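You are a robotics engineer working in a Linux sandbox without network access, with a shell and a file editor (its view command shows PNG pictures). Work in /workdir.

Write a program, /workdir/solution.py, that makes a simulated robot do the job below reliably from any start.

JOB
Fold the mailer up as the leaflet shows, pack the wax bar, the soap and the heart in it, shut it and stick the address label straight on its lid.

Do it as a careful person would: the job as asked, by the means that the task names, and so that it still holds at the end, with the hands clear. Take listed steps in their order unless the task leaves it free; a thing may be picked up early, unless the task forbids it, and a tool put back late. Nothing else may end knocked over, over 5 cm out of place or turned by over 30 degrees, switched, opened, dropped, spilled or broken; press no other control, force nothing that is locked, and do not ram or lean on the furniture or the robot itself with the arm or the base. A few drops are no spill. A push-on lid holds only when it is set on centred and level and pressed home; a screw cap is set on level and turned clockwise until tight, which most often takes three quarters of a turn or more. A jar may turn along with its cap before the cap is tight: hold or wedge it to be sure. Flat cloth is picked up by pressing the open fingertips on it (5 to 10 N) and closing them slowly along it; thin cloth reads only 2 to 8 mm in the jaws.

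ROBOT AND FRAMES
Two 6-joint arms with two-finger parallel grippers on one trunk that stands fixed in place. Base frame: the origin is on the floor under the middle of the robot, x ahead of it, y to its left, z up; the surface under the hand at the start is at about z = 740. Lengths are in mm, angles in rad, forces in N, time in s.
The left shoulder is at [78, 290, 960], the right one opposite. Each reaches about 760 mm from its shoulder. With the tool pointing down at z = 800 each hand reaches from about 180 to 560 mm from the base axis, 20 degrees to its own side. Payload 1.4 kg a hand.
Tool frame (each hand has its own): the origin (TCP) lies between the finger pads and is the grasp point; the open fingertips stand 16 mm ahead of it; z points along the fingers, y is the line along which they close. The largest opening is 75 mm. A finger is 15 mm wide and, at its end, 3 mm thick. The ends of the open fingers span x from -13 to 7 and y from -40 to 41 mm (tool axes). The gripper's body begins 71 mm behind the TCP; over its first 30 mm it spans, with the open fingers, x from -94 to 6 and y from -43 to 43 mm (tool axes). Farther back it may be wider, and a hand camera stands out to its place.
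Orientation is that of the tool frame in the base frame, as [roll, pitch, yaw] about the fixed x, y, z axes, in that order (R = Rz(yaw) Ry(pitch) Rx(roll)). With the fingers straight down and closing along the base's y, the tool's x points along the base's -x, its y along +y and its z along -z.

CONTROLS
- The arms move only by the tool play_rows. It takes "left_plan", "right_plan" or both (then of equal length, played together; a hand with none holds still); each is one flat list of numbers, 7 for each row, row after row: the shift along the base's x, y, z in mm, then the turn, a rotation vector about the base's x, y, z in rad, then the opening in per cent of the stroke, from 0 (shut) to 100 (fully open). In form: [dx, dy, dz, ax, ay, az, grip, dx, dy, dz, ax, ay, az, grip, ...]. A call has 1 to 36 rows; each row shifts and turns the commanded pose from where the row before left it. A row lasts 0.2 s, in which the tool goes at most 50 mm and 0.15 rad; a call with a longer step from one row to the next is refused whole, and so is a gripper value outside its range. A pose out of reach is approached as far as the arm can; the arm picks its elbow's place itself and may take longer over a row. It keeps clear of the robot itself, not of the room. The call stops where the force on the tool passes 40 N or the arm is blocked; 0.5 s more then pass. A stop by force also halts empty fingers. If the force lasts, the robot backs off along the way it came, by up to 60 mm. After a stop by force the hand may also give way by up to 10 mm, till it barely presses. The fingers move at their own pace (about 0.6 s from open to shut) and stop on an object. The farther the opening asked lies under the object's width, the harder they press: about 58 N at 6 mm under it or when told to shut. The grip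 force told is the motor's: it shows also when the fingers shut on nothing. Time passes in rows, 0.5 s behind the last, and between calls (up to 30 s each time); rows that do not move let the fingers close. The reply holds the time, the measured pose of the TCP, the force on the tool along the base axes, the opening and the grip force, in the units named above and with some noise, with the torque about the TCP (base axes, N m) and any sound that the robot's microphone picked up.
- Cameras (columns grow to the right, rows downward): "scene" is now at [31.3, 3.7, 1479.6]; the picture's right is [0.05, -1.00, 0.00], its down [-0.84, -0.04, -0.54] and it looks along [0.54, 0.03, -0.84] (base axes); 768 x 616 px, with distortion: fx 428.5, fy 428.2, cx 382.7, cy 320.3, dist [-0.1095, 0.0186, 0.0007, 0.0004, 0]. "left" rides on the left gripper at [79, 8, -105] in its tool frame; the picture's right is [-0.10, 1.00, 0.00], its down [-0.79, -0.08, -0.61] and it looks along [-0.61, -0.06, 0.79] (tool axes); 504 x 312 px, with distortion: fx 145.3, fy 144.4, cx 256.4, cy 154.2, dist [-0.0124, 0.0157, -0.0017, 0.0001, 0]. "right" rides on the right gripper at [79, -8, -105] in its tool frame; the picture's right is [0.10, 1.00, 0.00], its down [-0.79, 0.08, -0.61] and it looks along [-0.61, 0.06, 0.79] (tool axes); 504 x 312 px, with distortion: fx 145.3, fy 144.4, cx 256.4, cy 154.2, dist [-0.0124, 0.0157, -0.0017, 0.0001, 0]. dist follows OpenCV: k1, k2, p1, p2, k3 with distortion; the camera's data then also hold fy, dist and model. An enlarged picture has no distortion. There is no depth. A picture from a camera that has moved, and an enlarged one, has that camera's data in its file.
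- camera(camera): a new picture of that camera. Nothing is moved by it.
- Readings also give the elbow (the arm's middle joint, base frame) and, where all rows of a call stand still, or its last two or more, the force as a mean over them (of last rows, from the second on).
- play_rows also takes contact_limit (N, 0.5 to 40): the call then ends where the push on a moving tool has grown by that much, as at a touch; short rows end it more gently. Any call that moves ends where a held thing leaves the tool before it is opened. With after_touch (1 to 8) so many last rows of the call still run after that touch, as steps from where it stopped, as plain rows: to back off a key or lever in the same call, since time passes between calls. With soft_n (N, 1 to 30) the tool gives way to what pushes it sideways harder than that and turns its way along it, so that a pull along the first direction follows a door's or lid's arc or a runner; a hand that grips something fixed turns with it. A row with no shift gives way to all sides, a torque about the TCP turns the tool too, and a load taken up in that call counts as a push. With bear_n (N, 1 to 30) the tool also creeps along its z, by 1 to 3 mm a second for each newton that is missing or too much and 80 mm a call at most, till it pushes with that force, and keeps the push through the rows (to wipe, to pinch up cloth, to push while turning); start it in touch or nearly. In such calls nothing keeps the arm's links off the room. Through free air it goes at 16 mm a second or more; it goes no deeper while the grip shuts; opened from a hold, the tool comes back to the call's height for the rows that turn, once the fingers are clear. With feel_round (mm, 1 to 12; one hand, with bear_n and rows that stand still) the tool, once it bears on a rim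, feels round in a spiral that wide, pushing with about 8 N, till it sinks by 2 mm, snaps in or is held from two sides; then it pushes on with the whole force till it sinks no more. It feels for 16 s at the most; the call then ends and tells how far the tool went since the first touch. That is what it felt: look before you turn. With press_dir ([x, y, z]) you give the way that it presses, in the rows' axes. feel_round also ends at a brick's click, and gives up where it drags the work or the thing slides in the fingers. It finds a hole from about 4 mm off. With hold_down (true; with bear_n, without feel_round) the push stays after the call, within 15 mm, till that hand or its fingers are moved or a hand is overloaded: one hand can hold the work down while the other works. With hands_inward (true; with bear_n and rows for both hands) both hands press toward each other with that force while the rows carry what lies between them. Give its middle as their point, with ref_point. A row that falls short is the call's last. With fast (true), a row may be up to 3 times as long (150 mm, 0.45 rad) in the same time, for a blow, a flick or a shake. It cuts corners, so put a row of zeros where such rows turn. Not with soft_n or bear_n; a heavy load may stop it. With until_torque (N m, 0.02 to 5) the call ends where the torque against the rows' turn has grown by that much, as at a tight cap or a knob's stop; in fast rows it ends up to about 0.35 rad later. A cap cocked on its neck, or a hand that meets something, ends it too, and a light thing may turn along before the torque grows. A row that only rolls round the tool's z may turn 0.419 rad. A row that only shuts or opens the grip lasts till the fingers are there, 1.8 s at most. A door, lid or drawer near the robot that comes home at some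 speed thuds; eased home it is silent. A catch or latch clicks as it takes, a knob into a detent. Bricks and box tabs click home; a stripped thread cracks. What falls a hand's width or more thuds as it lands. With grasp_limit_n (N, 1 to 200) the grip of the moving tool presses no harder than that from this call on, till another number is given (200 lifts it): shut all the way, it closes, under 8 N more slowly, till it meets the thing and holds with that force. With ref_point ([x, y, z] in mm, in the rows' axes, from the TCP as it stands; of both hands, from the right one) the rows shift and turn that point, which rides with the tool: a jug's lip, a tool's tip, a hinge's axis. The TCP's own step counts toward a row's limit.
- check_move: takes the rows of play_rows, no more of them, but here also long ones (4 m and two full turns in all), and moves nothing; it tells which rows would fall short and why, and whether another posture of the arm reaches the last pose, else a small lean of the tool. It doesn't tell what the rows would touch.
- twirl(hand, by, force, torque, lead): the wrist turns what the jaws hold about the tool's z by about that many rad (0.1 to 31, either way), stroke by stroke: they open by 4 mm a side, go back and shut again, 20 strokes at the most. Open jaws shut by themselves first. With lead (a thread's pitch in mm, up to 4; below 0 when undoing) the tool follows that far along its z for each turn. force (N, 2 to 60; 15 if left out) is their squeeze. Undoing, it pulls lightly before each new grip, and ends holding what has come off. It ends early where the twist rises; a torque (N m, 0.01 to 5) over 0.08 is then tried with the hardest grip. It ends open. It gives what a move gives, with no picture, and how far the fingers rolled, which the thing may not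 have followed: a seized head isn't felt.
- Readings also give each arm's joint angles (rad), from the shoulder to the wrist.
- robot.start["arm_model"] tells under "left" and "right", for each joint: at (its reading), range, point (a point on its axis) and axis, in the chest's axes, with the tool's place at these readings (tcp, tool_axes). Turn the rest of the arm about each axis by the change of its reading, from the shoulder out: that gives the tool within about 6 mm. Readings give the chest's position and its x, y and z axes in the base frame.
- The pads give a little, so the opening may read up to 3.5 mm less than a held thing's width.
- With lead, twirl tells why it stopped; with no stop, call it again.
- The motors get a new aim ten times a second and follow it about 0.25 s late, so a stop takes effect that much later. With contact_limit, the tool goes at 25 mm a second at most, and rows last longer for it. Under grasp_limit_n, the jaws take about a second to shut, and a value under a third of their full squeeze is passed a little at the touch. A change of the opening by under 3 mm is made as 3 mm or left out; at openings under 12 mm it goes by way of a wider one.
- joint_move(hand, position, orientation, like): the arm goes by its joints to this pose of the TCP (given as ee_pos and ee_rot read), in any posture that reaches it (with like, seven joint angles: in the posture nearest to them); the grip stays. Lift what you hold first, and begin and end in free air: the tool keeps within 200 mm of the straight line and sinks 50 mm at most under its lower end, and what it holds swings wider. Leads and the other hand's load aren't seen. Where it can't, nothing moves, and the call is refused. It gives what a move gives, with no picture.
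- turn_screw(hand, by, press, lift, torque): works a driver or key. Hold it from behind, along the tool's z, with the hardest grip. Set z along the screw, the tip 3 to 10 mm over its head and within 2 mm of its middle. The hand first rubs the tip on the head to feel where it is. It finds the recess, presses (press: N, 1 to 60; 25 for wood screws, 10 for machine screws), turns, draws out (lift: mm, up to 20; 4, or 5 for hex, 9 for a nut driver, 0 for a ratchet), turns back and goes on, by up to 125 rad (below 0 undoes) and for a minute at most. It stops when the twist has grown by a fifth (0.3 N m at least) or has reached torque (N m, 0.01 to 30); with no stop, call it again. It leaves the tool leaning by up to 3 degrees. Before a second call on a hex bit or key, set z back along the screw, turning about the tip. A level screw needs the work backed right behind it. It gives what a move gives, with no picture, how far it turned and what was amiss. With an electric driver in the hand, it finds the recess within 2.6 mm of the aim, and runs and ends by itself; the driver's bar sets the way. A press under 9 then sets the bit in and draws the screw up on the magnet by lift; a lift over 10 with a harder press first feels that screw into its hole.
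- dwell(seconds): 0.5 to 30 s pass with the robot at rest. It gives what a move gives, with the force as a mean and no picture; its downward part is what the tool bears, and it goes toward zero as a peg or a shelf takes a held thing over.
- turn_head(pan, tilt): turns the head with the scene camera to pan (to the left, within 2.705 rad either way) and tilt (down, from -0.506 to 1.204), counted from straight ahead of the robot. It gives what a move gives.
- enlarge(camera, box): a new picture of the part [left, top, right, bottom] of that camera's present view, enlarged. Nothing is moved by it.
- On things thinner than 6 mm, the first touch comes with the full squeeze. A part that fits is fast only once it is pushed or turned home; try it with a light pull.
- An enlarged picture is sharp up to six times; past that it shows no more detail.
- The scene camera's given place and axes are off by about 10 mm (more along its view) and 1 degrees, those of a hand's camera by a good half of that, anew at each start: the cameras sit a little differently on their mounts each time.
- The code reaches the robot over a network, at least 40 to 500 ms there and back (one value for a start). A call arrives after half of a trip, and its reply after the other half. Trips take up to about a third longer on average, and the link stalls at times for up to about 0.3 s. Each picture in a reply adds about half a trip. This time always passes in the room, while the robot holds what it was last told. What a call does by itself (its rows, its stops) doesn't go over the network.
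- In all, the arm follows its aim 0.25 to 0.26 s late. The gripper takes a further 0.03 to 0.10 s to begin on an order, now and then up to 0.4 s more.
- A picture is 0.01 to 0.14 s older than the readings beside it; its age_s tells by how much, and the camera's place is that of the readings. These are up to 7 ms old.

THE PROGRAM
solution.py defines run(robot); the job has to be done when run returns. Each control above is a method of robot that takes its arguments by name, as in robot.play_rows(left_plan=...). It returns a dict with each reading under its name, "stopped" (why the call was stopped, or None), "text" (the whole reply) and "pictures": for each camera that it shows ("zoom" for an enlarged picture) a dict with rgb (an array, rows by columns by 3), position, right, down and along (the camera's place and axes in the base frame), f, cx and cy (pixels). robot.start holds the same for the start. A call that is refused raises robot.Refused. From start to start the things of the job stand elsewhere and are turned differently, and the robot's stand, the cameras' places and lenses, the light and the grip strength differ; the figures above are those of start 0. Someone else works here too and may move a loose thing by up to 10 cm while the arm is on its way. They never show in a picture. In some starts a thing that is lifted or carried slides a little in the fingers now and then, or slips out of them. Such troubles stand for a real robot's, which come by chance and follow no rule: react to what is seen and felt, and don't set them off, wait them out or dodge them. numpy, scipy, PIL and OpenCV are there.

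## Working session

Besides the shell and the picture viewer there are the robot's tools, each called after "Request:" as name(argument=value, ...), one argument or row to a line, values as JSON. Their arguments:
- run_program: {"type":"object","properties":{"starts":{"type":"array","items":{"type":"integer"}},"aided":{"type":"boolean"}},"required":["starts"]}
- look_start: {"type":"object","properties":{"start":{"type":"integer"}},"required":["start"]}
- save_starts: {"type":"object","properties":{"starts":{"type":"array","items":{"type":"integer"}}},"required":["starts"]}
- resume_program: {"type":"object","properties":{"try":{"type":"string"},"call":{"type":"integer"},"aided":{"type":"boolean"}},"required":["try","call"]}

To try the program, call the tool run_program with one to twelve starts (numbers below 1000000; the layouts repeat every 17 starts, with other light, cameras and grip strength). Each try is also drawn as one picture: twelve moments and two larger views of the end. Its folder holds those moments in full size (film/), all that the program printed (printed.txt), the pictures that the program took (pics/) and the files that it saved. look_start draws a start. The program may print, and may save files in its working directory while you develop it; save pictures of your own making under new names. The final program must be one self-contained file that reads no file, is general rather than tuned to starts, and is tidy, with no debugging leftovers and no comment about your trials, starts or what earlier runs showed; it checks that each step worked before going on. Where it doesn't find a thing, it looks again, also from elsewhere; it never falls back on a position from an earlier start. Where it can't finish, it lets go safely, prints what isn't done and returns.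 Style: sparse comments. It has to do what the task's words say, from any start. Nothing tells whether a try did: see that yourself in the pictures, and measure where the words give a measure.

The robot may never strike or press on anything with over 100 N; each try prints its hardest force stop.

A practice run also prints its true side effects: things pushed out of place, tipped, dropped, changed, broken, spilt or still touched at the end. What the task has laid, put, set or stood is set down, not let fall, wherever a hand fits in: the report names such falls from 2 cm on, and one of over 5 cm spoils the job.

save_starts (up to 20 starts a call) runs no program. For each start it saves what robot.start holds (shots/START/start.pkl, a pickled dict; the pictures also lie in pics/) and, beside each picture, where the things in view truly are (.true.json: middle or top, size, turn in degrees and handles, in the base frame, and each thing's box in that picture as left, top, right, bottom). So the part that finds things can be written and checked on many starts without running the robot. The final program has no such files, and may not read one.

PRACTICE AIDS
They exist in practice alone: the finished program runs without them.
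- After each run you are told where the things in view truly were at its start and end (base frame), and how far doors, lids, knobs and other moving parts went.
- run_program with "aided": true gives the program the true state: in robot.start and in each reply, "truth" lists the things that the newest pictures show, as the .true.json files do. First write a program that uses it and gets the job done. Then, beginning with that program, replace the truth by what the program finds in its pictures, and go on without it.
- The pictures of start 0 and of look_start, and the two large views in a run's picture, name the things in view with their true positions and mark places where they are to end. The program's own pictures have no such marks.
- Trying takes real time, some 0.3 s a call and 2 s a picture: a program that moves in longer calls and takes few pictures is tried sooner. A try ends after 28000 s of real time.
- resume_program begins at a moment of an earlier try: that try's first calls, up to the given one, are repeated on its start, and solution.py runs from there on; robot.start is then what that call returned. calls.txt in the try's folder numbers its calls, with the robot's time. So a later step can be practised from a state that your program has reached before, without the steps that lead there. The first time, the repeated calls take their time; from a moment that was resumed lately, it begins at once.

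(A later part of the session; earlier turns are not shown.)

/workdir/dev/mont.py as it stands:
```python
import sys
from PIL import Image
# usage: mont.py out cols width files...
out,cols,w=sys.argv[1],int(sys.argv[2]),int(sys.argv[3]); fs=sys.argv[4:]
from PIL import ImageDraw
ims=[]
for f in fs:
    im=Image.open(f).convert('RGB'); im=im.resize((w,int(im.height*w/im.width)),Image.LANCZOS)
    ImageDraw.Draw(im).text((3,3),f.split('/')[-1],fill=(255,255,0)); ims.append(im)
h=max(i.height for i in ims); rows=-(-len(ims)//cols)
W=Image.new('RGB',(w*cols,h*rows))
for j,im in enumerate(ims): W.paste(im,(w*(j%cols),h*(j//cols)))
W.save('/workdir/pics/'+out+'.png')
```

```bash
cd /workdir; ls; wc -l src/*.py dev/*.py; cat dev/order.txt; cat dev/b.sh dev/l.sh; ls runs | tail -5
```

```text
__pycache__
dev
pics
runs
shots
solution.py
src
start0
  119 src/bench.py
   10 src/blank.py
   48 src/calib.py
   34 src/fold.py
  101 src/kin.py
  137 src/model.py
  241 src/rig.py
  124 src/slide.py
  129 src/track.py
  161 src/vis0.py
   61 dev/basic.py
   31 dev/cal1.py
   31 dev/cal2.py
    2 dev/d1.py
   73 dev/dev.py
   64 dev/dry.py
   14 dev/e1.py
   18 dev/e10.py
   21 dev/e11.py
   22 dev/e12.py
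   21 dev/e13.py
   17 dev/e14.py
    8 dev/e15.py
   17 dev/e16.py
    6 dev/e17.py
   26 dev/e2.py
   20 dev/e3.py
   21 dev/e4.py
   18 dev/e5.py
   27 dev/e6.py
   15 dev/e7.py
   17 dev/e8.py
   12 dev/e9.py
   42 dev/geo.py
    4 dev/half.py
    7 dev/lib.py
   13 dev/mont.py
    8 dev/p1.py
   11 dev/p2.py
   11 dev/p3.py
   12 dev/p4.py
   32 dev/plan.py
    6 dev/t1.py
   10 dev/t2.py
    8 dev/t3.py
   14 dev/t4.py
    6 dev/t5.py
   16 dev/t6.py
   14 dev/t_kin.py
   16 dev/top.py
 1896 total
src/kin.py
src/vis0.py
src/blank.py
src/rig.py
src/model.py
src/track.py
src/calib.py
src/slide.py
src/bench.py
src/fold.py
#!/bin/bash
cd /workdir; cat $(cat dev/order.txt) dev/dev.py "$@" > solution.py; python3 -m py_compile solution.py
#!/bin/bash
# last run: log + montage of snaps.  l.sh cols width [glob]
cd /workdir; d=$(ls -d runs/* | tail -1); echo $d; sed -E "s/'[A-Za-z ]+': -?1([,}])/\1/g; s/\{[, ]*/{/; s/(, )+/, /g; s/ g0.0//g; s/'//g" $d/log.txt | cut -c1-230; ls $d/s*.jpg >/dev/null 2>&1 && python3 dev/mont.py a ${1:-4} ${2:-400} $d/${3:-s*}.jpg
040_start4
041_start4
042_start4
043_start4
044_start4
```

```bash
cd /workdir; cat src/kin.py src/rig.py
```

```text
import math
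import time

import cv2
import numpy as np
from scipy import ndimage, optimize, spatial
from scipy.spatial.transform import Rotation

L, R = "left", "right"
HANDS = (L, R)
SIDE = {L: 1.0, R: -1.0}
OTHER = {L: R, R: L}
X, Y, Z = np.eye(3)
DOWN = np.diag([-1.0, 1.0, -1.0])


def vec(*a):
    return np.array(a, float)


def unit(v):
    return np.asarray(v, float) / np.linalg.norm(v)


def rot(v):
    return cv2.Rodrigues(np.asarray(v, float))[0]


def rotvec(m):
    return Rotation.from_matrix(m).as_rotvec()


def turn(axis, deg):
    return rot(np.asarray(axis, float) * math.radians(deg))


def pose(p, r=None):
    t = np.eye(4)
    t[:3, 3] = p
    if r is not None:
        t[:3, :3] = r
    return t


def inv(t):
    return pose(-t[:3, :3].T @ t[:3, 3], t[:3, :3].T)


def apply(t, p):
    return np.asarray(p, float) @ t[:3, :3].T + t[:3, 3]


def nudge(v):
    return pose(v[:3], rot(v[3:6]))


def wrap(deg):
    return (deg + 180.0) % 360.0 - 180.0


Q_REF = vec(0, 0, math.pi / 2, math.pi / 2, math.pi / 2, 0)
Q_MIN = vec(-2.583, -1.535, 0.035, -1.535, 0.035, -2.059)
Q_MAX = vec(3.019, 2.059, 3.054, 1.535, 3.106, 2.059)


def chain(hand, q):
    """Tool pose, joint points and joint axes for the six joint angles."""
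    s = SIDE[hand]
    y = 300.0 * s
    points = vec((60, y, 919), (80, y, 960), (80, y, 1224), (325, y, 1284), (325, y, 1210), (325, y, 1174.7))
    axes = vec(-s * Z, Y, Y, Y, s * X, s * Z)
    t = np.eye(4)
    for j in range(6):
        r = rot(axes[j] * (q[j] - Q_REF[j]))
        step = pose(points[j] - r @ points[j], r)
        points[j], axes[j] = apply(t, points[j]), t[:3, :3] @ axes[j]
        t = t @ step
    return t @ pose((281, y, 1043.7), DOWN), points, axes


def solve_arm(hand, t):
    """Joint angles for a tool pose, and the least distance to a joint limit (below 0: out of reach)."""
    s = SIDE[hand]
    w = apply(t, (-44, 0, -166.3)) - vec(60, 300 * s, 960)
    az = math.atan2(w[1], w[0])
    r = rot(-az * Z) @ t[:3, :3]
    side = math.asin(np.clip(r[1, 2], -1, 1))
    pitch = math.atan2(-r[0, 2], -r[2, 2])
    m = (rot(pitch * Y) @ rot(side * X)).T @ r @ DOWN
    roll = math.atan2(m[1, 0], m[0, 0])
    u = math.hypot(w[0], w[1]) - 20 + 74 * math.sin(pitch)
    v = w[2] + 74 * math.cos(pitch)
    a, b, d = 264.0, math.hypot(245, 60), math.hypot(u, v)
    c = (a * a + b * b - d * d) / (2 * a * b)
    inner = math.acos(np.clip(c, -1, 1))
    q2 = math.atan2(u, v) - math.asin(np.clip(b * math.sin(inner) / d, -1, 1))
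    q3 = math.pi / 2 + math.pi / 2 + math.atan2(60, 245) - inner
    q4 = math.pi / 2 + pitch - q2 - (q3 - math.pi / 2)
    q = vec(-s * az, q2, q3, q4, math.pi / 2 + s * side, s * roll)
    room = min((q - Q_MIN).min(), (Q_MAX - q).min(), (a + b - d) / 100)
    return q, room


# Hand poses are those of the fingertips' end, 16 mm ahead of the TCP.
TIP = pose((0, 0, 16.0))
DEG = math.pi / 180
PARK = {h: pose((240, 450 * SIDE[h], 960), turn(Z, 35 * SIDE[h]) @ DOWN) for h in HANDS}


class GiveUp(Exception):
    pass


def frame(z, y):
    z = unit(z)
    y = unit(y - z * np.dot(y, z))
    return np.column_stack([np.cross(y, z), y, z])


def blend(a, b, s):
    return pose(a[:3, 3] * (1 - s) + b[:3, 3] * s, rot(rotvec(b[:3, :3] @ a[:3, :3].T) * s) @ a[:3, :3])


def shifted(t, d):
    return pose(t[:3, 3] + d, t[:3, :3])


class Arm:
    """One arm's true kinematics: joint offsets, sag, the base's and the camera's mounting."""

    SPREAD = vec(1, 2, 2, 5, 2, 1.5, 25, 6, 10, 1, 1, 1, 5, 5, 5, 0.7, 0.7, 0.7, 0.1, 0.1, 0.3, 0.5)
    EXPECTED = np.concatenate([np.zeros(18), (0.03, -0.05, 0.5, 1.0)])

    def __init__(self, hand):
        self.hand = hand
        self.x = self.EXPECTED.copy()
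        self.mount = None
        self.shots = []
        self.tip_ray = None

    def load(self, q):
        t, p, a = chain(self.hand, q)
        masses = ((1.2, (p[1] + p[2]) / 2), (1.0, (p[2] + p[3]) / 2), (0.45, p[4]), (0.4, p[5]), (0.7, apply(t, (-40, 0, -90))))
        m, c = vec(*[m for m, _ in masses]), vec(*[c for _, c in masses])
        return vec(*[9.81e-3 * np.cross(m[j - 1:] @ (c[j - 1:] - p[j]), -Z) @ a[j] for j in range(1, 5)])

    def base(self, x):
        foot = pose((60, 300 * SIDE[self.hand], 919))
        return foot @ nudge(np.concatenate([x[6:9], x[9:12] * DEG])) @ inv(foot)

    def slack(self, x, load):
        return (x[:6] + np.concatenate([[0], x[18:22] * load, [0]])) * DEG

    def tip(self, q, x=None, load=None):
        x = self.x if x is None else x
        return self.base(x) @ chain(self.hand, q + self.slack(x, self.load(q) if load is None else load))[0] @ TIP

    def lens(self, x=None):
        x = self.x if x is None else x
        return self.mount @ nudge(np.concatenate([x[12:15], x[15:18] * DEG]))

    def joints(self, t):
        """Joint readings that put the fingertips at t, and the room left to the joints' limits."""
        q, room = solve_arm(self.hand, inv(self.base(self.x)) @ t @ inv(TIP))
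        q = q - self.slack(self.x, self.load(q))
        return q, min(room + 0.1 if room > -0.1 and q[2] > 0.25 else room, (q - Q_MIN).min(), (Q_MAX - q).min())

    def lever(self, q):
        """Joint torques in N m for each newton that the fingertips exert."""
        t, p, a = chain(self.hand, q)
        return np.cross(a, (t @ TIP)[:3, 3] - p) / 1000

    def fit(self):
        def error(x):
            lens, out = self.lens(x), [0.5 * (x - self.EXPECTED) / self.SPREAD]
            for q, load, seen, _ in self.shots:
                t, s = self.tip(q, x, load), seen @ inv(lens)
                out += [t[:3, 3] - s[:3, 3], cv2.Rodrigues(t[:3, :3] @ s[:3, :3].T)[0].ravel() * 3 / DEG]
            if self.tip_ray is not None:
                v = apply(inv(lens), (5.5, 0, 0))
                out.append((v[:2] - self.tip_ray * v[2]) * (3, 1))
            return np.concatenate(out)

        fit = optimize.least_squares(error, self.x, loss="soft_l1", x_scale=self.SPREAD, max_nfev=12)
        self.x = fit.x
        return np.linalg.norm(fit.fun[22:22 + 6 * len(self.shots)].reshape(-1, 6), axis=1)


class Way:
    """A point on a hand's path: the fingertips' pose, the gap of the jaws and the force to exert."""

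    def __init__(self, t=None, gap=None, force=(0, 0, 0)):
        self.t, self.gap, self.force = t, gap, np.asarray(force, float)

    def after(self, last):
        return Way(last.t if self.t is None else self.t, last.gap if self.gap is None else self.gap, self.force)


class Rig:
    """Moves both hands to true poses and takes pictures whose cameras are placed truly."""

    GAIN = vec(80, 80, 80, 10, 10, 10)
    FLEX = vec(0, 0.03, 0.03, 0.7, 0.9, 0.9) * DEG
    STICTION = vec(0.2, 0.3, 0.3, 0.22, 0.2, 0.2) * DEG

    def __init__(self, robot):
        self.robot = robot
        self.reply = robot.start
        self.arm = {h: Arm(h) for h in HANDS}
        self.way, self.sent, self.aim, self.lead = {}, {}, {}, {}
        self.scene_fix = np.eye(4)
        self.scene = None
        self.sounds = ""
        for h in HANDS:
            self.rest(h, self.width(h))
            self.arm[h].mount = inv(self.reading(h) @ TIP) @ View(robot.start["pictures"][h]).given

    def rest(self, hand, gap):
        self.way[hand], self.sent[hand] = Way(self.at(hand), gap), self.reading(hand)
        self.aim[hand], self.lead[hand] = self.joints(hand), np.zeros(6)

    def reading(self, hand):
        return pose(self.reply[hand + "_ee_pos"], Rotation.from_euler("xyz", self.reply[hand + "_ee_rot"]).as_matrix())

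    def joints(self, hand):
        return solve_arm(hand, self.reading(hand))[0]

    def at(self, hand):
        q = self.joints(hand)
        return self.arm[hand].tip(q - self.FLEX * self.GAIN * (self.aim.get(hand, q) - q))

    def tip(self, hand):
        return self.at(hand)[:3, 3]

    def width(self, hand):
        return self.reply[hand + "_grip_width"]

    def force(self, hand):
        """What the fingertips exert, from how far the joints trail their aim."""
        q = self.joints(hand)
        return np.linalg.lstsq(self.arm[hand].lever(q) / self.GAIN[:, None], self.aim[hand] - q, rcond=None)[0]

    def legs(self, paths):
        paths = {h: p if isinstance(p, list) else [p] for h, p in paths.items() if p is not None}
        here = {h: self.way[h] for h in paths}
        for i in range(max(map(len, paths.values()))):
            ways = {h: p[min(i, len(p) - 1)] for h, p in paths.items()}
            there = {h: (w if isinstance(w, Way) else Way(w)).after(here[h]) for h, w in ways.items()}
            yield here, there
            here = there

    def move(self, paths, step=30.0, **options):
        """Goes straight from point to point of each hand's path, by step mm a row. Tells whether it got to the end."""
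        rows = []
        for here, there in self.legs(paths):
            n = max(max(np.linalg.norm(b.t[:3, 3] - here[h].t[:3, 3]) / step, np.linalg.norm(b.force - here[h].force) / 3,
                        np.linalg.norm(rotvec(b.t[:3, :3] @ here[h].t[:3, :3].T)) / min(0.13, 0.03 + 0.007 * step))
                    for h, b in there.items())
            n = max(1, math.ceil(n - 1e-6))
            for s in np.arange(1, n + 1) / n:
                rows.append({h: Way(blend(here[h].t, b.t, s), here[h].gap * (1 - s) + b.gap * s, here[h].force * (1 - s) + b.force * s)
                             for h, b in there.items()})
        return self.play(rows, **options)

    def travel(self, paths):
        """Goes through free air from point to point by the joints, so that every pose on the way can be reached."""
        rows = []
        for here, there in self.legs(paths):
            ends = {h: [np.clip(self.arm[h].joints(w[h].t)[0], Q_MIN + 0.02, Q_MAX - 0.02) for w in (here, there)] for h in here}
            n = math.ceil(max(np.abs((b - a) / (0.09, 0.1, 0.1, 0.12, 0.12, 0.13)).max() for a, b in ends.values()) + 1e-6)
            for s in np.arange(1, n + 1) / n:
                rows.append({h: Way(self.arm[h].tip(a + (b - a) * s), there[h].gap) for h, (a, b) in ends.items()})
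        return self.play(rows)

    def play(self, rows, **options):
        hands, steps = list(rows[0]), []
        sent, aim, lead = dict(self.sent), dict(self.aim), dict(self.lead)
        for row in rows:
            last, d = dict(sent), {}
            for h, way in row.items():
                q = self.arm[h].joints(way.t)[0]
                q = q + self.arm[h].lever(q) @ way.force * (1 / self.GAIN + self.FLEX)
                aim[h], lead[h] = q, np.clip(lead[h] + 2 * (q - aim[h]), -self.STICTION, self.STICTION)
                sent[h] = chain(h, q + lead[h])[0]
                d[h] = np.concatenate([sent[h][:3, 3] - last[h][:3, 3], rotvec(sent[h][:3, :3] @ last[h][:3, :3].T)])
            n = math.ceil(max(max(np.linalg.norm(v[:3]) / 49, np.linalg.norm(v[3:]) / 0.147, 1e-3) for v in d.values()))
            steps += [{h: (d[h] / n, row[h], blend(last[h], sent[h], (k + 1) / n), aim[h], lead[h]) for h in hands} for k in range(n)]
        for i in range(0, len(steps), 36):
            part = steps[i:i + 36]
            plans = {h + "_plan": [float(v) for s in part for v in (*s[h][0], np.clip(s[h][1].gap / 0.75, 0, 100))] for h in hands}
            self.heard(self.robot.play_rows(**plans, **options))
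            for h in hands:
                _, self.way[h], self.sent[h], self.aim[h], self.lead[h] = part[-1][h]
            if self.reply["stopped"] or "out of reach" in self.reply["text"]:
                for h in hands:
                    self.rest(h, self.way[h].gap)
                return False
        return True

    def settle(self, hand, target, within=1.0, axes=np.eye(3), tries=3):
        """Shifts the aim until the fingertips are at the target along the given axes."""
        for _ in range(tries):
            miss = (target - self.tip(hand)) @ axes.T @ axes
            if np.linalg.norm(miss) < within:
                break
            way = self.way[hand]
            self.move({hand: Way(shifted(way.t, 0.8 * miss), force=way.force)})

    def heard(self, reply):
        self.reply = reply
        self.sounds += " ".join(s for s in reply["text"].split("\n") if "click" in s or "thud" in s)

    def grip(self, hand, gap, **options):
        self.move({hand: Way(gap=gap, force=self.way[hand].force)}, **options)

    def scene_view(self):
        self.scene = View(self.robot.camera(camera="scene")["pictures"]["scene"])
        self.scene.pose = self.scene.given @ self.scene_fix
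        return self.scene

    def close_up(self, point, radius):
        s = self.scene
        uv = s.project(point)
        half = radius * s.f[0] / np.linalg.norm(point - s.pose[:3, 3]) * vec(1, s.h / s.w)
        box = np.clip(np.concatenate([uv - half, uv + half]), 0, (s.w, s.h, s.w, s.h))
        view = View(self.robot.enlarge(camera="scene", box=[int(v) for v in box])["pictures"]["zoom"])
        view.pose = s.pose
        return view

    def hand_view(self, hand, box=None):
        if box is None:
            view = View(self.robot.camera(camera=hand)["pictures"][hand])
        else:
            view = View(self.robot.enlarge(camera=hand, box=box)["pictures"]["zoom"])
        view.pose = self.at(hand) @ self.arm[hand].lens()
        return view

    def look_at(self, point):
        d = point - vec(30, 0, 1480)
        pan, tilt = math.atan2(d[1], d[0]), math.atan2(-d[2], math.hypot(d[0], d[1]))
        self.heard(self.robot.turn_head(pan=pan, tilt=min(tilt, 1.2)))
        return self.scene_view()
```

```bash
cd /workdir; cat src/model.py src/bench.py src/fold.py
```

```text
class Panel:
    """A stiff piece of the mailer, with its crease, in the flat blank's coordinates."""

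    def __init__(self, parent, hinge, out, corners):
        self.parent = parent
        c = vec(*corners)
        self.corners = c if cv2.contourArea(np.float32(c), True) > 0 else c[::-1]
        # The crease's frame: x runs out along the flat panel, y along the crease, z up.
        self.crease = pose((*hinge, CARD / 2), frame(Z, np.cross(Z, (*out, 0))))
        side = np.roll(self.corners, -1, 0) - self.corners
        self.normals = side[:, ::-1] * (1, -1) / np.linalg.norm(side, axis=1, keepdims=True)
        self.offsets = (self.normals * self.corners).sum(1)
        lo, hi = self.corners.min(0), self.corners.max(0)
        grid = np.mgrid[lo[0] + 3:hi[0]:8, lo[1] + 3:hi[1]:8].reshape(2, -1).T
        dots = np.concatenate([self.corners, along_polygon(self.corners, 5, 0)[0], grid[self.beyond(grid) < 0]])
        self.dots = np.column_stack([dots, np.full(len(dots), CARD / 2)])
        self.rim, along = along_polygon(self.corners, 4.0, 1.5)
        self.rim_along = np.column_stack([along, np.zeros(len(along))])
        self.face = grid[self.beyond(grid) < -4][::3]

    def beyond(self, p):
        return (p[..., :2] @ self.normals.T - self.offsets).max(-1)


def make_panels():
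    def both(half):
        return flat_outline(vec(*half))

    panels = {"floor": Panel(None, (0, 0), (1, 0), both([(98.25, -59), (98.25, 59)])),
              "front": Panel("floor", (0, -59), (0, -1), both([(94.8, -121.3), (94.8, -59)])),
              "back": Panel("floor", (0, 59), (0, 1), both([(94.8, 59), (94.8, 122)])),
              "lid": Panel("back", (0, 122), (0, 1), both([(87.05, 122), (87.05, 236.9)])),
              "tuck": Panel("lid", (0, 236.9), (0, 1), both([(82.5, 236.9), (82.2, 272), (80.2, 281), (75, 288), (68, 292), (59, 293.5)]))}
    ear = vec((94.8, 63), (146.5, 63), (149.5, 66), (149.5, 104), (124, 117.5), (94.8, 119.5))
    wing = vec((87.05, 124), (97, 126.6), (106.5, 131), (115, 138), (123, 146), (132.2, 158.6), (141, 173.8), (141, 211), (87.05, 230))
    for hand in HANDS:
        s = -SIDE[hand]
        for name, parent, x, y, corners in (
                ("front ear", "front", 94.8, -91, ear * (1, -1)), ("back ear", "back", 94.8, 91, ear), ("wing", "lid", 87.05, 192, wing),
                ("outer", "floor", 98.25, 0, [(98.25, -60.1), (161.3, -60.1), (161.3, 60.1), (98.25, 60.1)]),
                ("top", hand + " outer", 161.3, 0, [(161.3, -56), (168.1, -55.7), (168.1, 55.7), (161.3, 56)]),
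                ("inner", hand + " top", 168.1, 0, [(168.1, -55.7), (229, -53), (229, 53), (168.1, 55.7)])):
            panels[hand + " " + name] = Panel(parent, (s * x, y), (s, 0), vec(*corners) * (s, 1))
    return panels


PANELS = make_panels()


class Mailer:
    """Where the mailer lies and how far each crease is folded, in degrees."""

    def __init__(self, place, angles=None):
        self.place = place
        self.angle = dict.fromkeys(PANELS, 0.0) | (angles or {})

    def bent(self, angles):
        return Mailer(self.place, self.angle | angles)

    def poses(self):
        out = {None: self.place}
        for name, p in PANELS.items():
            out[name] = out[p.parent] @ p.crease @ pose((0, 0, 0), turn(Y, -self.angle[name])) @ inv(p.crease)
        return out

    def crease(self, name):
        return self.poses()[PANELS[name].parent] @ PANELS[name].crease

    def dots(self, names=PANELS):
        poses = self.poses()
        return np.concatenate([apply(poses[n], PANELS[n].dots) for n in names])


def hull(points):
    return spatial.ConvexHull(points).equations


def brick(xs, ys, zs):
    return vec(*[(x, y, z) for x in xs for y in ys for z in zs])


FINGER_CUTS = [brick((6, x), (0, y), (z,)) for x, y, z in ((-5, 2, 0), (-31, 5.5, -25), (-64, 15, -50), (-94, 24, -60), (-94, 24, -72))]
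FINGER = [np.concatenate(pair) for pair in zip(FINGER_CUTS, FINGER_CUTS[1:])]
BODY = [brick((-94, 6), (-45, 45), (-72, -97)), brick((61, 97), (-26, 26), (-102, -140)), brick((0, 70), (-14, 14), (-105, -135))]
FINGER_HULLS, BODY_HULLS = [hull(p) for p in FINGER], [hull(p) for p in BODY]


def to_segment(points, a, b):
    s = np.clip((points - a) @ (b - a) / ((b - a) @ (b - a)), 0, 1)
    return np.linalg.norm(points - a - s[:, None] * (b - a), axis=1)


class Shape:
    """The room that one arm takes up with its fingertips at t."""

    def __init__(self, arm, t, gap=0.0):
        q, self.room = arm.joints(t)
        self.t, self.gap = t, gap
        p = apply(t @ inv(chain(arm.hand, q)[0] @ TIP), chain(arm.hand, q)[1])
        self.links = [(apply(t, (-44, 0, -110)), p[4], 33), (p[4], p[3], 43), (p[3], p[2], 45), (p[2], p[1], 50)]

    def distance(self, points, fingers=True):
        """How far each point is from the arm."""
        v = apply(inv(self.t), points)
        d = [(v @ h[:, :3].T + h[:, 3]).max(1) for h in BODY_HULLS]
        if fingers:
            v[:, 1] = np.abs(v[:, 1]) - self.gap / 2
            d += [(v @ h[:, :3].T + h[:, 3]).max(1) for h in FINGER_HULLS]
        return np.min(d + [to_segment(points, a, b) - r for a, b, r in self.links], 0)

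    def parts(self):
        fingers = [(p + (0, self.gap / 2, 0)) * (1, s, 1) for p in FINGER for s in (1, -1)]
        return [(apply(self.t, p), 0) for p in fingers + BODY] + [(vec(a, b), r) for a, b, r in self.links]

    def balls(self):
        finger = np.concatenate(FINGER_CUTS) + (0, self.gap / 2, 0)
        corners = apply(self.t, np.concatenate([finger, finger * (1, -1, 1), brick((-94, -44, 6), (-45, 0, 45), (-72, -97)), BODY[1]]))
        balls = [(*(a + (b - a) * s), r) for a, b, r in self.links for s in np.linspace(0, 1, 5)]
        return np.concatenate([np.column_stack([corners, np.zeros(len(corners))]), balls])

    def apart(self, other):
        return min((a.distance(b[:, :3]) - b[:, 3]).min() for a, b in ((self, other.balls()), (other, self.balls())))

    def off_table(self):
        b = np.delete(self.balls(), np.r_[0:8, 20:28], 0)
        return (b[:, 2] - b[:, 3]).min() - TABLE

    def off_trunk(self):
        b = self.balls()[:-7]
        return (np.linalg.norm(np.maximum(np.abs(b[:, :3] - (0, 0, 800)) - (165, 500, 50), 0), axis=1) - b[:, 3]).min()


def hand_pose(p, lean_x, lean_y, spin):
    """Fingertips at p, the camera toward the bearing spin, and the wrist then leaned toward x and y, in degrees."""
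    return pose(p, rot(vec(-lean_y, lean_x, 0) * DEG) @ turn(Z, spin + 180) @ DOWN)


def backed(t, back, up=0.0):
    return shifted(t @ pose((0, 0, -back)), up * Z)


def about(crease, angle):
    return crease @ pose((0, 0, 0), turn(Y, -angle)) @ inv(crease)


class Bench:
    """The mailer as last seen, and the hands' ways told in its coordinates. With side -1, left and right are swapped."""

    def __init__(self, rig, mailer, edge):
        self.rig, self.mailer, self.edge = rig, mailer, edge
        self.side = 1

    def way(self, p, lean, force=(0, 0, 0), gap=0.0, off=(0, 0, 0)):
        s, place = self.side, self.mailer.place
        t = hand_pose(vec(s, 1, 1) * p, s * lean[0], lean[1], 90 + s * (lean[2] - 90))
        return Way(place @ t @ pose(-vec(1, s, 1) * off), gap, place[:3, :3] @ (vec(s, 1, 1) * force))

    def name(self, part):
        return part if part in PANELS else (R if self.side > 0 else L) + " " + part

    def on(self, part, p, angles=None):
        """The point p of the flat blank, and the part's inward normal, with the creases at these angles."""
        flip = vec(self.side, 1, 1)
        t = Mailer(np.eye(4), self.mailer.angle | {self.name(n): a for n, a in (angles or {}).items()}).poses()[self.name(part)]
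        return flip * apply(t, flip * p), flip * t[:3, 2]

    def push(self, part, angles, p, lean, force=0.0, **more):
        """The fingertips at the point p of a part as it stands at these angles, pushing it on."""
        point, normal = self.on(part, p, angles)
        return self.way(point, lean, force * normal, **more)

    def fold(self, hand, ways, hold=4.0):
        """Pushes along the ways, adding force across the tool where the fingertips are pushed aside. Tells how far they fell short."""
        rig, extra = self.rig, np.zeros(3)
        for way in ways:
            rig.move({hand: Way(way.t, way.gap, way.force + extra)}, 6)
            miss, axis = way.t[:3, 3] - rig.tip(hand), way.t[:3, 2]
            extra = 0.75 * extra + 0.06 * (miss - axis * (miss @ axis))
            extra *= min(1.0, 2.5 / np.linalg.norm(extra))
            show(rig, 'fold %s' % (extra @ self.mailer.place[:3, :3]), self.mailer.place, [hand])
            if DEEP: rig.close_up(rig.tip(hand), 80); log('      ', angles(rig.robot)[0])
        if hold:
            rig.heard(rig.robot.dwell(seconds=hold))
        return (way.t[:3, 3] - rig.tip(hand)) @ unit(way.force)

    def go(self, hand, way):
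        """Takes the hand through free air to the way, round the mailer, the other arm and what stands about."""
        rig, arm = self.rig, self.rig.arm[hand]
        other = Shape(rig.arm[OTHER[hand]], rig.at(OTHER[hand]), rig.width(OTHER[hand]))
        dots, gap = self.mailer.dots()[::2], max(way.gap, rig.way[hand].gap)
        dots = dots[dots[:, 2] > TABLE + 8] if (dots[:, 2] > TABLE + 8).any() else dots[:1]

        def room(q):
            shape = Shape(arm, arm.tip(q), gap)
            balls = shape.balls()
            low = balls[:, 2] - balls[:, 3] - TABLE
            stands = np.minimum(np.maximum(balls[:, 1] - balls[:, 3] + 260, low - 80), 690 - balls[:, 0] - balls[:, 3])
            return vec(shape.distance(dots).min(), shape.apart(other) - 10, shape.off_trunk(), low.min() - 15, stands.min())

        start, end = (np.clip(arm.joints(t)[0], Q_MIN + 0.02, Q_MAX - 0.02) for t in (rig.way[hand].t, way.t))
        near = [np.minimum(room(q), 22) - 2 for q in (start, end)]
        dice, best = np.random.RandomState(0), (-1e9, None)
        for i in range(80):
            bend = dice.randn(2, 6) * 0.35 + dice.randn(6) * 0.5 + (0, -0.9, -0.6, 0.9, 0, 0)
            vias = start + (end - start) * np.sort(dice.rand(2, 1), 0) + bend * min(i * 0.03, 0.6)
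            path = [start, *np.clip(vias, Q_MIN + 0.1, Q_MAX - 0.1), end] if i else [start, end]
            worst = 0.0
            for q in (a + (b - a) * s for a, b in zip(path, path[1:]) for s in np.linspace(1, 0, int(np.abs(b - a).max() * 10) + 2)[:-1]):
                wanted = np.minimum(np.minimum(*[n + 25 * np.abs(q - e).max() for n, e in zip(near, (start, end))]), 20)
                worst = min(worst, (room(q) - wanted).min())
                if worst <= best[0]:
                    break
            best = max(best, (worst, path), key=lambda b: b[0])
            if worst == 0:
                break
        if i: log('go', hand, i, best[0])
        rig.travel({hand: [Way(arm.tip(q), way.gap) for q in best[1][1:-1]] + [way]})

    def press(self, hand, p, lean, force, gap=0.0):
        """Holds the mailer down at p with the shut fingers."""
        down = self.way(p, lean, gap=gap)
        self.go(hand, Way(backed(down.t, 20, 60), gap))
        self.rig.move({hand: backed(down.t, 6, 10)})
        self.rig.move({hand: [down, Way(force=-force * Z)]}, 8)

    def leave(self, hand, back=20, up=60, gap=None):
        rig = self.rig
        here = rig.at(hand)
        rig.way[hand] = Way(here, rig.way[hand].gap, rig.force(hand))
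        rig.move({hand: [here, Way(gap=gap), backed(here, 12), backed(here, back), backed(here, back, up)]}, 25)

    def park(self, *hands):
        for hand in hands or HANDS:
            self.go(hand, Way(PARK[hand], 0))

    def look(self, *creases, radius=260):
        """Finds the mailer's place and the angles of the given creases, each within its range, anew."""
        rig = self.rig
        view = rig.close_up(apply(self.mailer.place, (0, 30, 60)), radius)
        hidden = arm_mask(view, shapes_now(rig))
        mailer = fit_mailer([(view, hidden)], self.mailer, [], (14, 8))[0]
        for name, low, high in creases:
            mailer = scan_crease(view, hidden, mailer, [self.name(name)], (low, high), 3.0)
        self.mailer, share = fit_mailer([(view, hidden)], mailer, [self.name(c[0]) for c in creases])
        log('look', brief(self.mailer), *angles(rig.robot)); keep(overlay(view, self.mailer, hidden))
        return self.mailer.angle

    def carry(self, hand, place, tilt=np.eye(4)):
        """Slides the mailer, held in the hand, to another place and tilts it there. Gives the hand's pose without the tilt."""
        rig, start = self.rig, self.mailer.place
        held = inv(start) @ rig.way[hand].t
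        rig.move({hand: [blend(start, place, s) @ held for s in np.linspace(0, 1, 5)] + [place @ tilt @ held]}, 12)
        self.mailer = Mailer(place, self.mailer.angle)
        return place @ held


GRIP = 15


def raise_front(b):
    rig, a = b.rig, b.mailer.angle
    grab = b.push("tuck", {}, (-30, 275, CARD / 2), (-25, 90 - a["back"] - a["lid"] - a["tuck"], 180), gap=50)
    b.go(L, Way(backed(grab.t, 50), 50))
    rig.move({L: grab}, 15)
    rig.grip(L, 0, grasp_limit_n=GRIP)
    level_again = b.carry(L, level(425, 45, -25), about(PANELS["back"].crease, -24))
    low = (0, -54, 180)
    b.go(R, b.way((-35, -140, 40), low))
    rig.move({R: [b.way((-35, -135, 7), low), b.way((-35, -102, 5), low)]}, 12)
    rig.move({L: level_again}, 10)
    b.leave(L, 50, 10, gap=40)
    b.press(L, (-30, 13, 2), (-22, 3, 180), 22, 16)
    b.look(('front', 5, 35), ('back', 65, 85)); checkpoint('held',[b],rig.robot)
    over_front(b)


def over_front(b):
    rig = b.rig

    def at(angle, force=0):
        return b.push("front", {"front": angle}, (-35, -103, -1.5), (0, -np.interp(angle, (30, 70, 90, 110, 130), (56, 36, 28, 36, 50)), 180), force)

    rig.move({R: [at(20, 4), at(45, 5)]}, 8)
    b.fold(R, [at(a, np.interp(a, (65, 100, 130, 140), (5.5, 3.3, 3.3, 9))) for a in range(50, 141, 10)]); S(b, 'over')
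    rig.move({R: [at(a) for a in (130, 110, 90, 65)] + [b.way((-35, -140, 75), (0, -45, 180))]}, 14)
    b.leave(L)
    b.park()
    b.look(("front", 0, 120), ("back", 55, 95))
```

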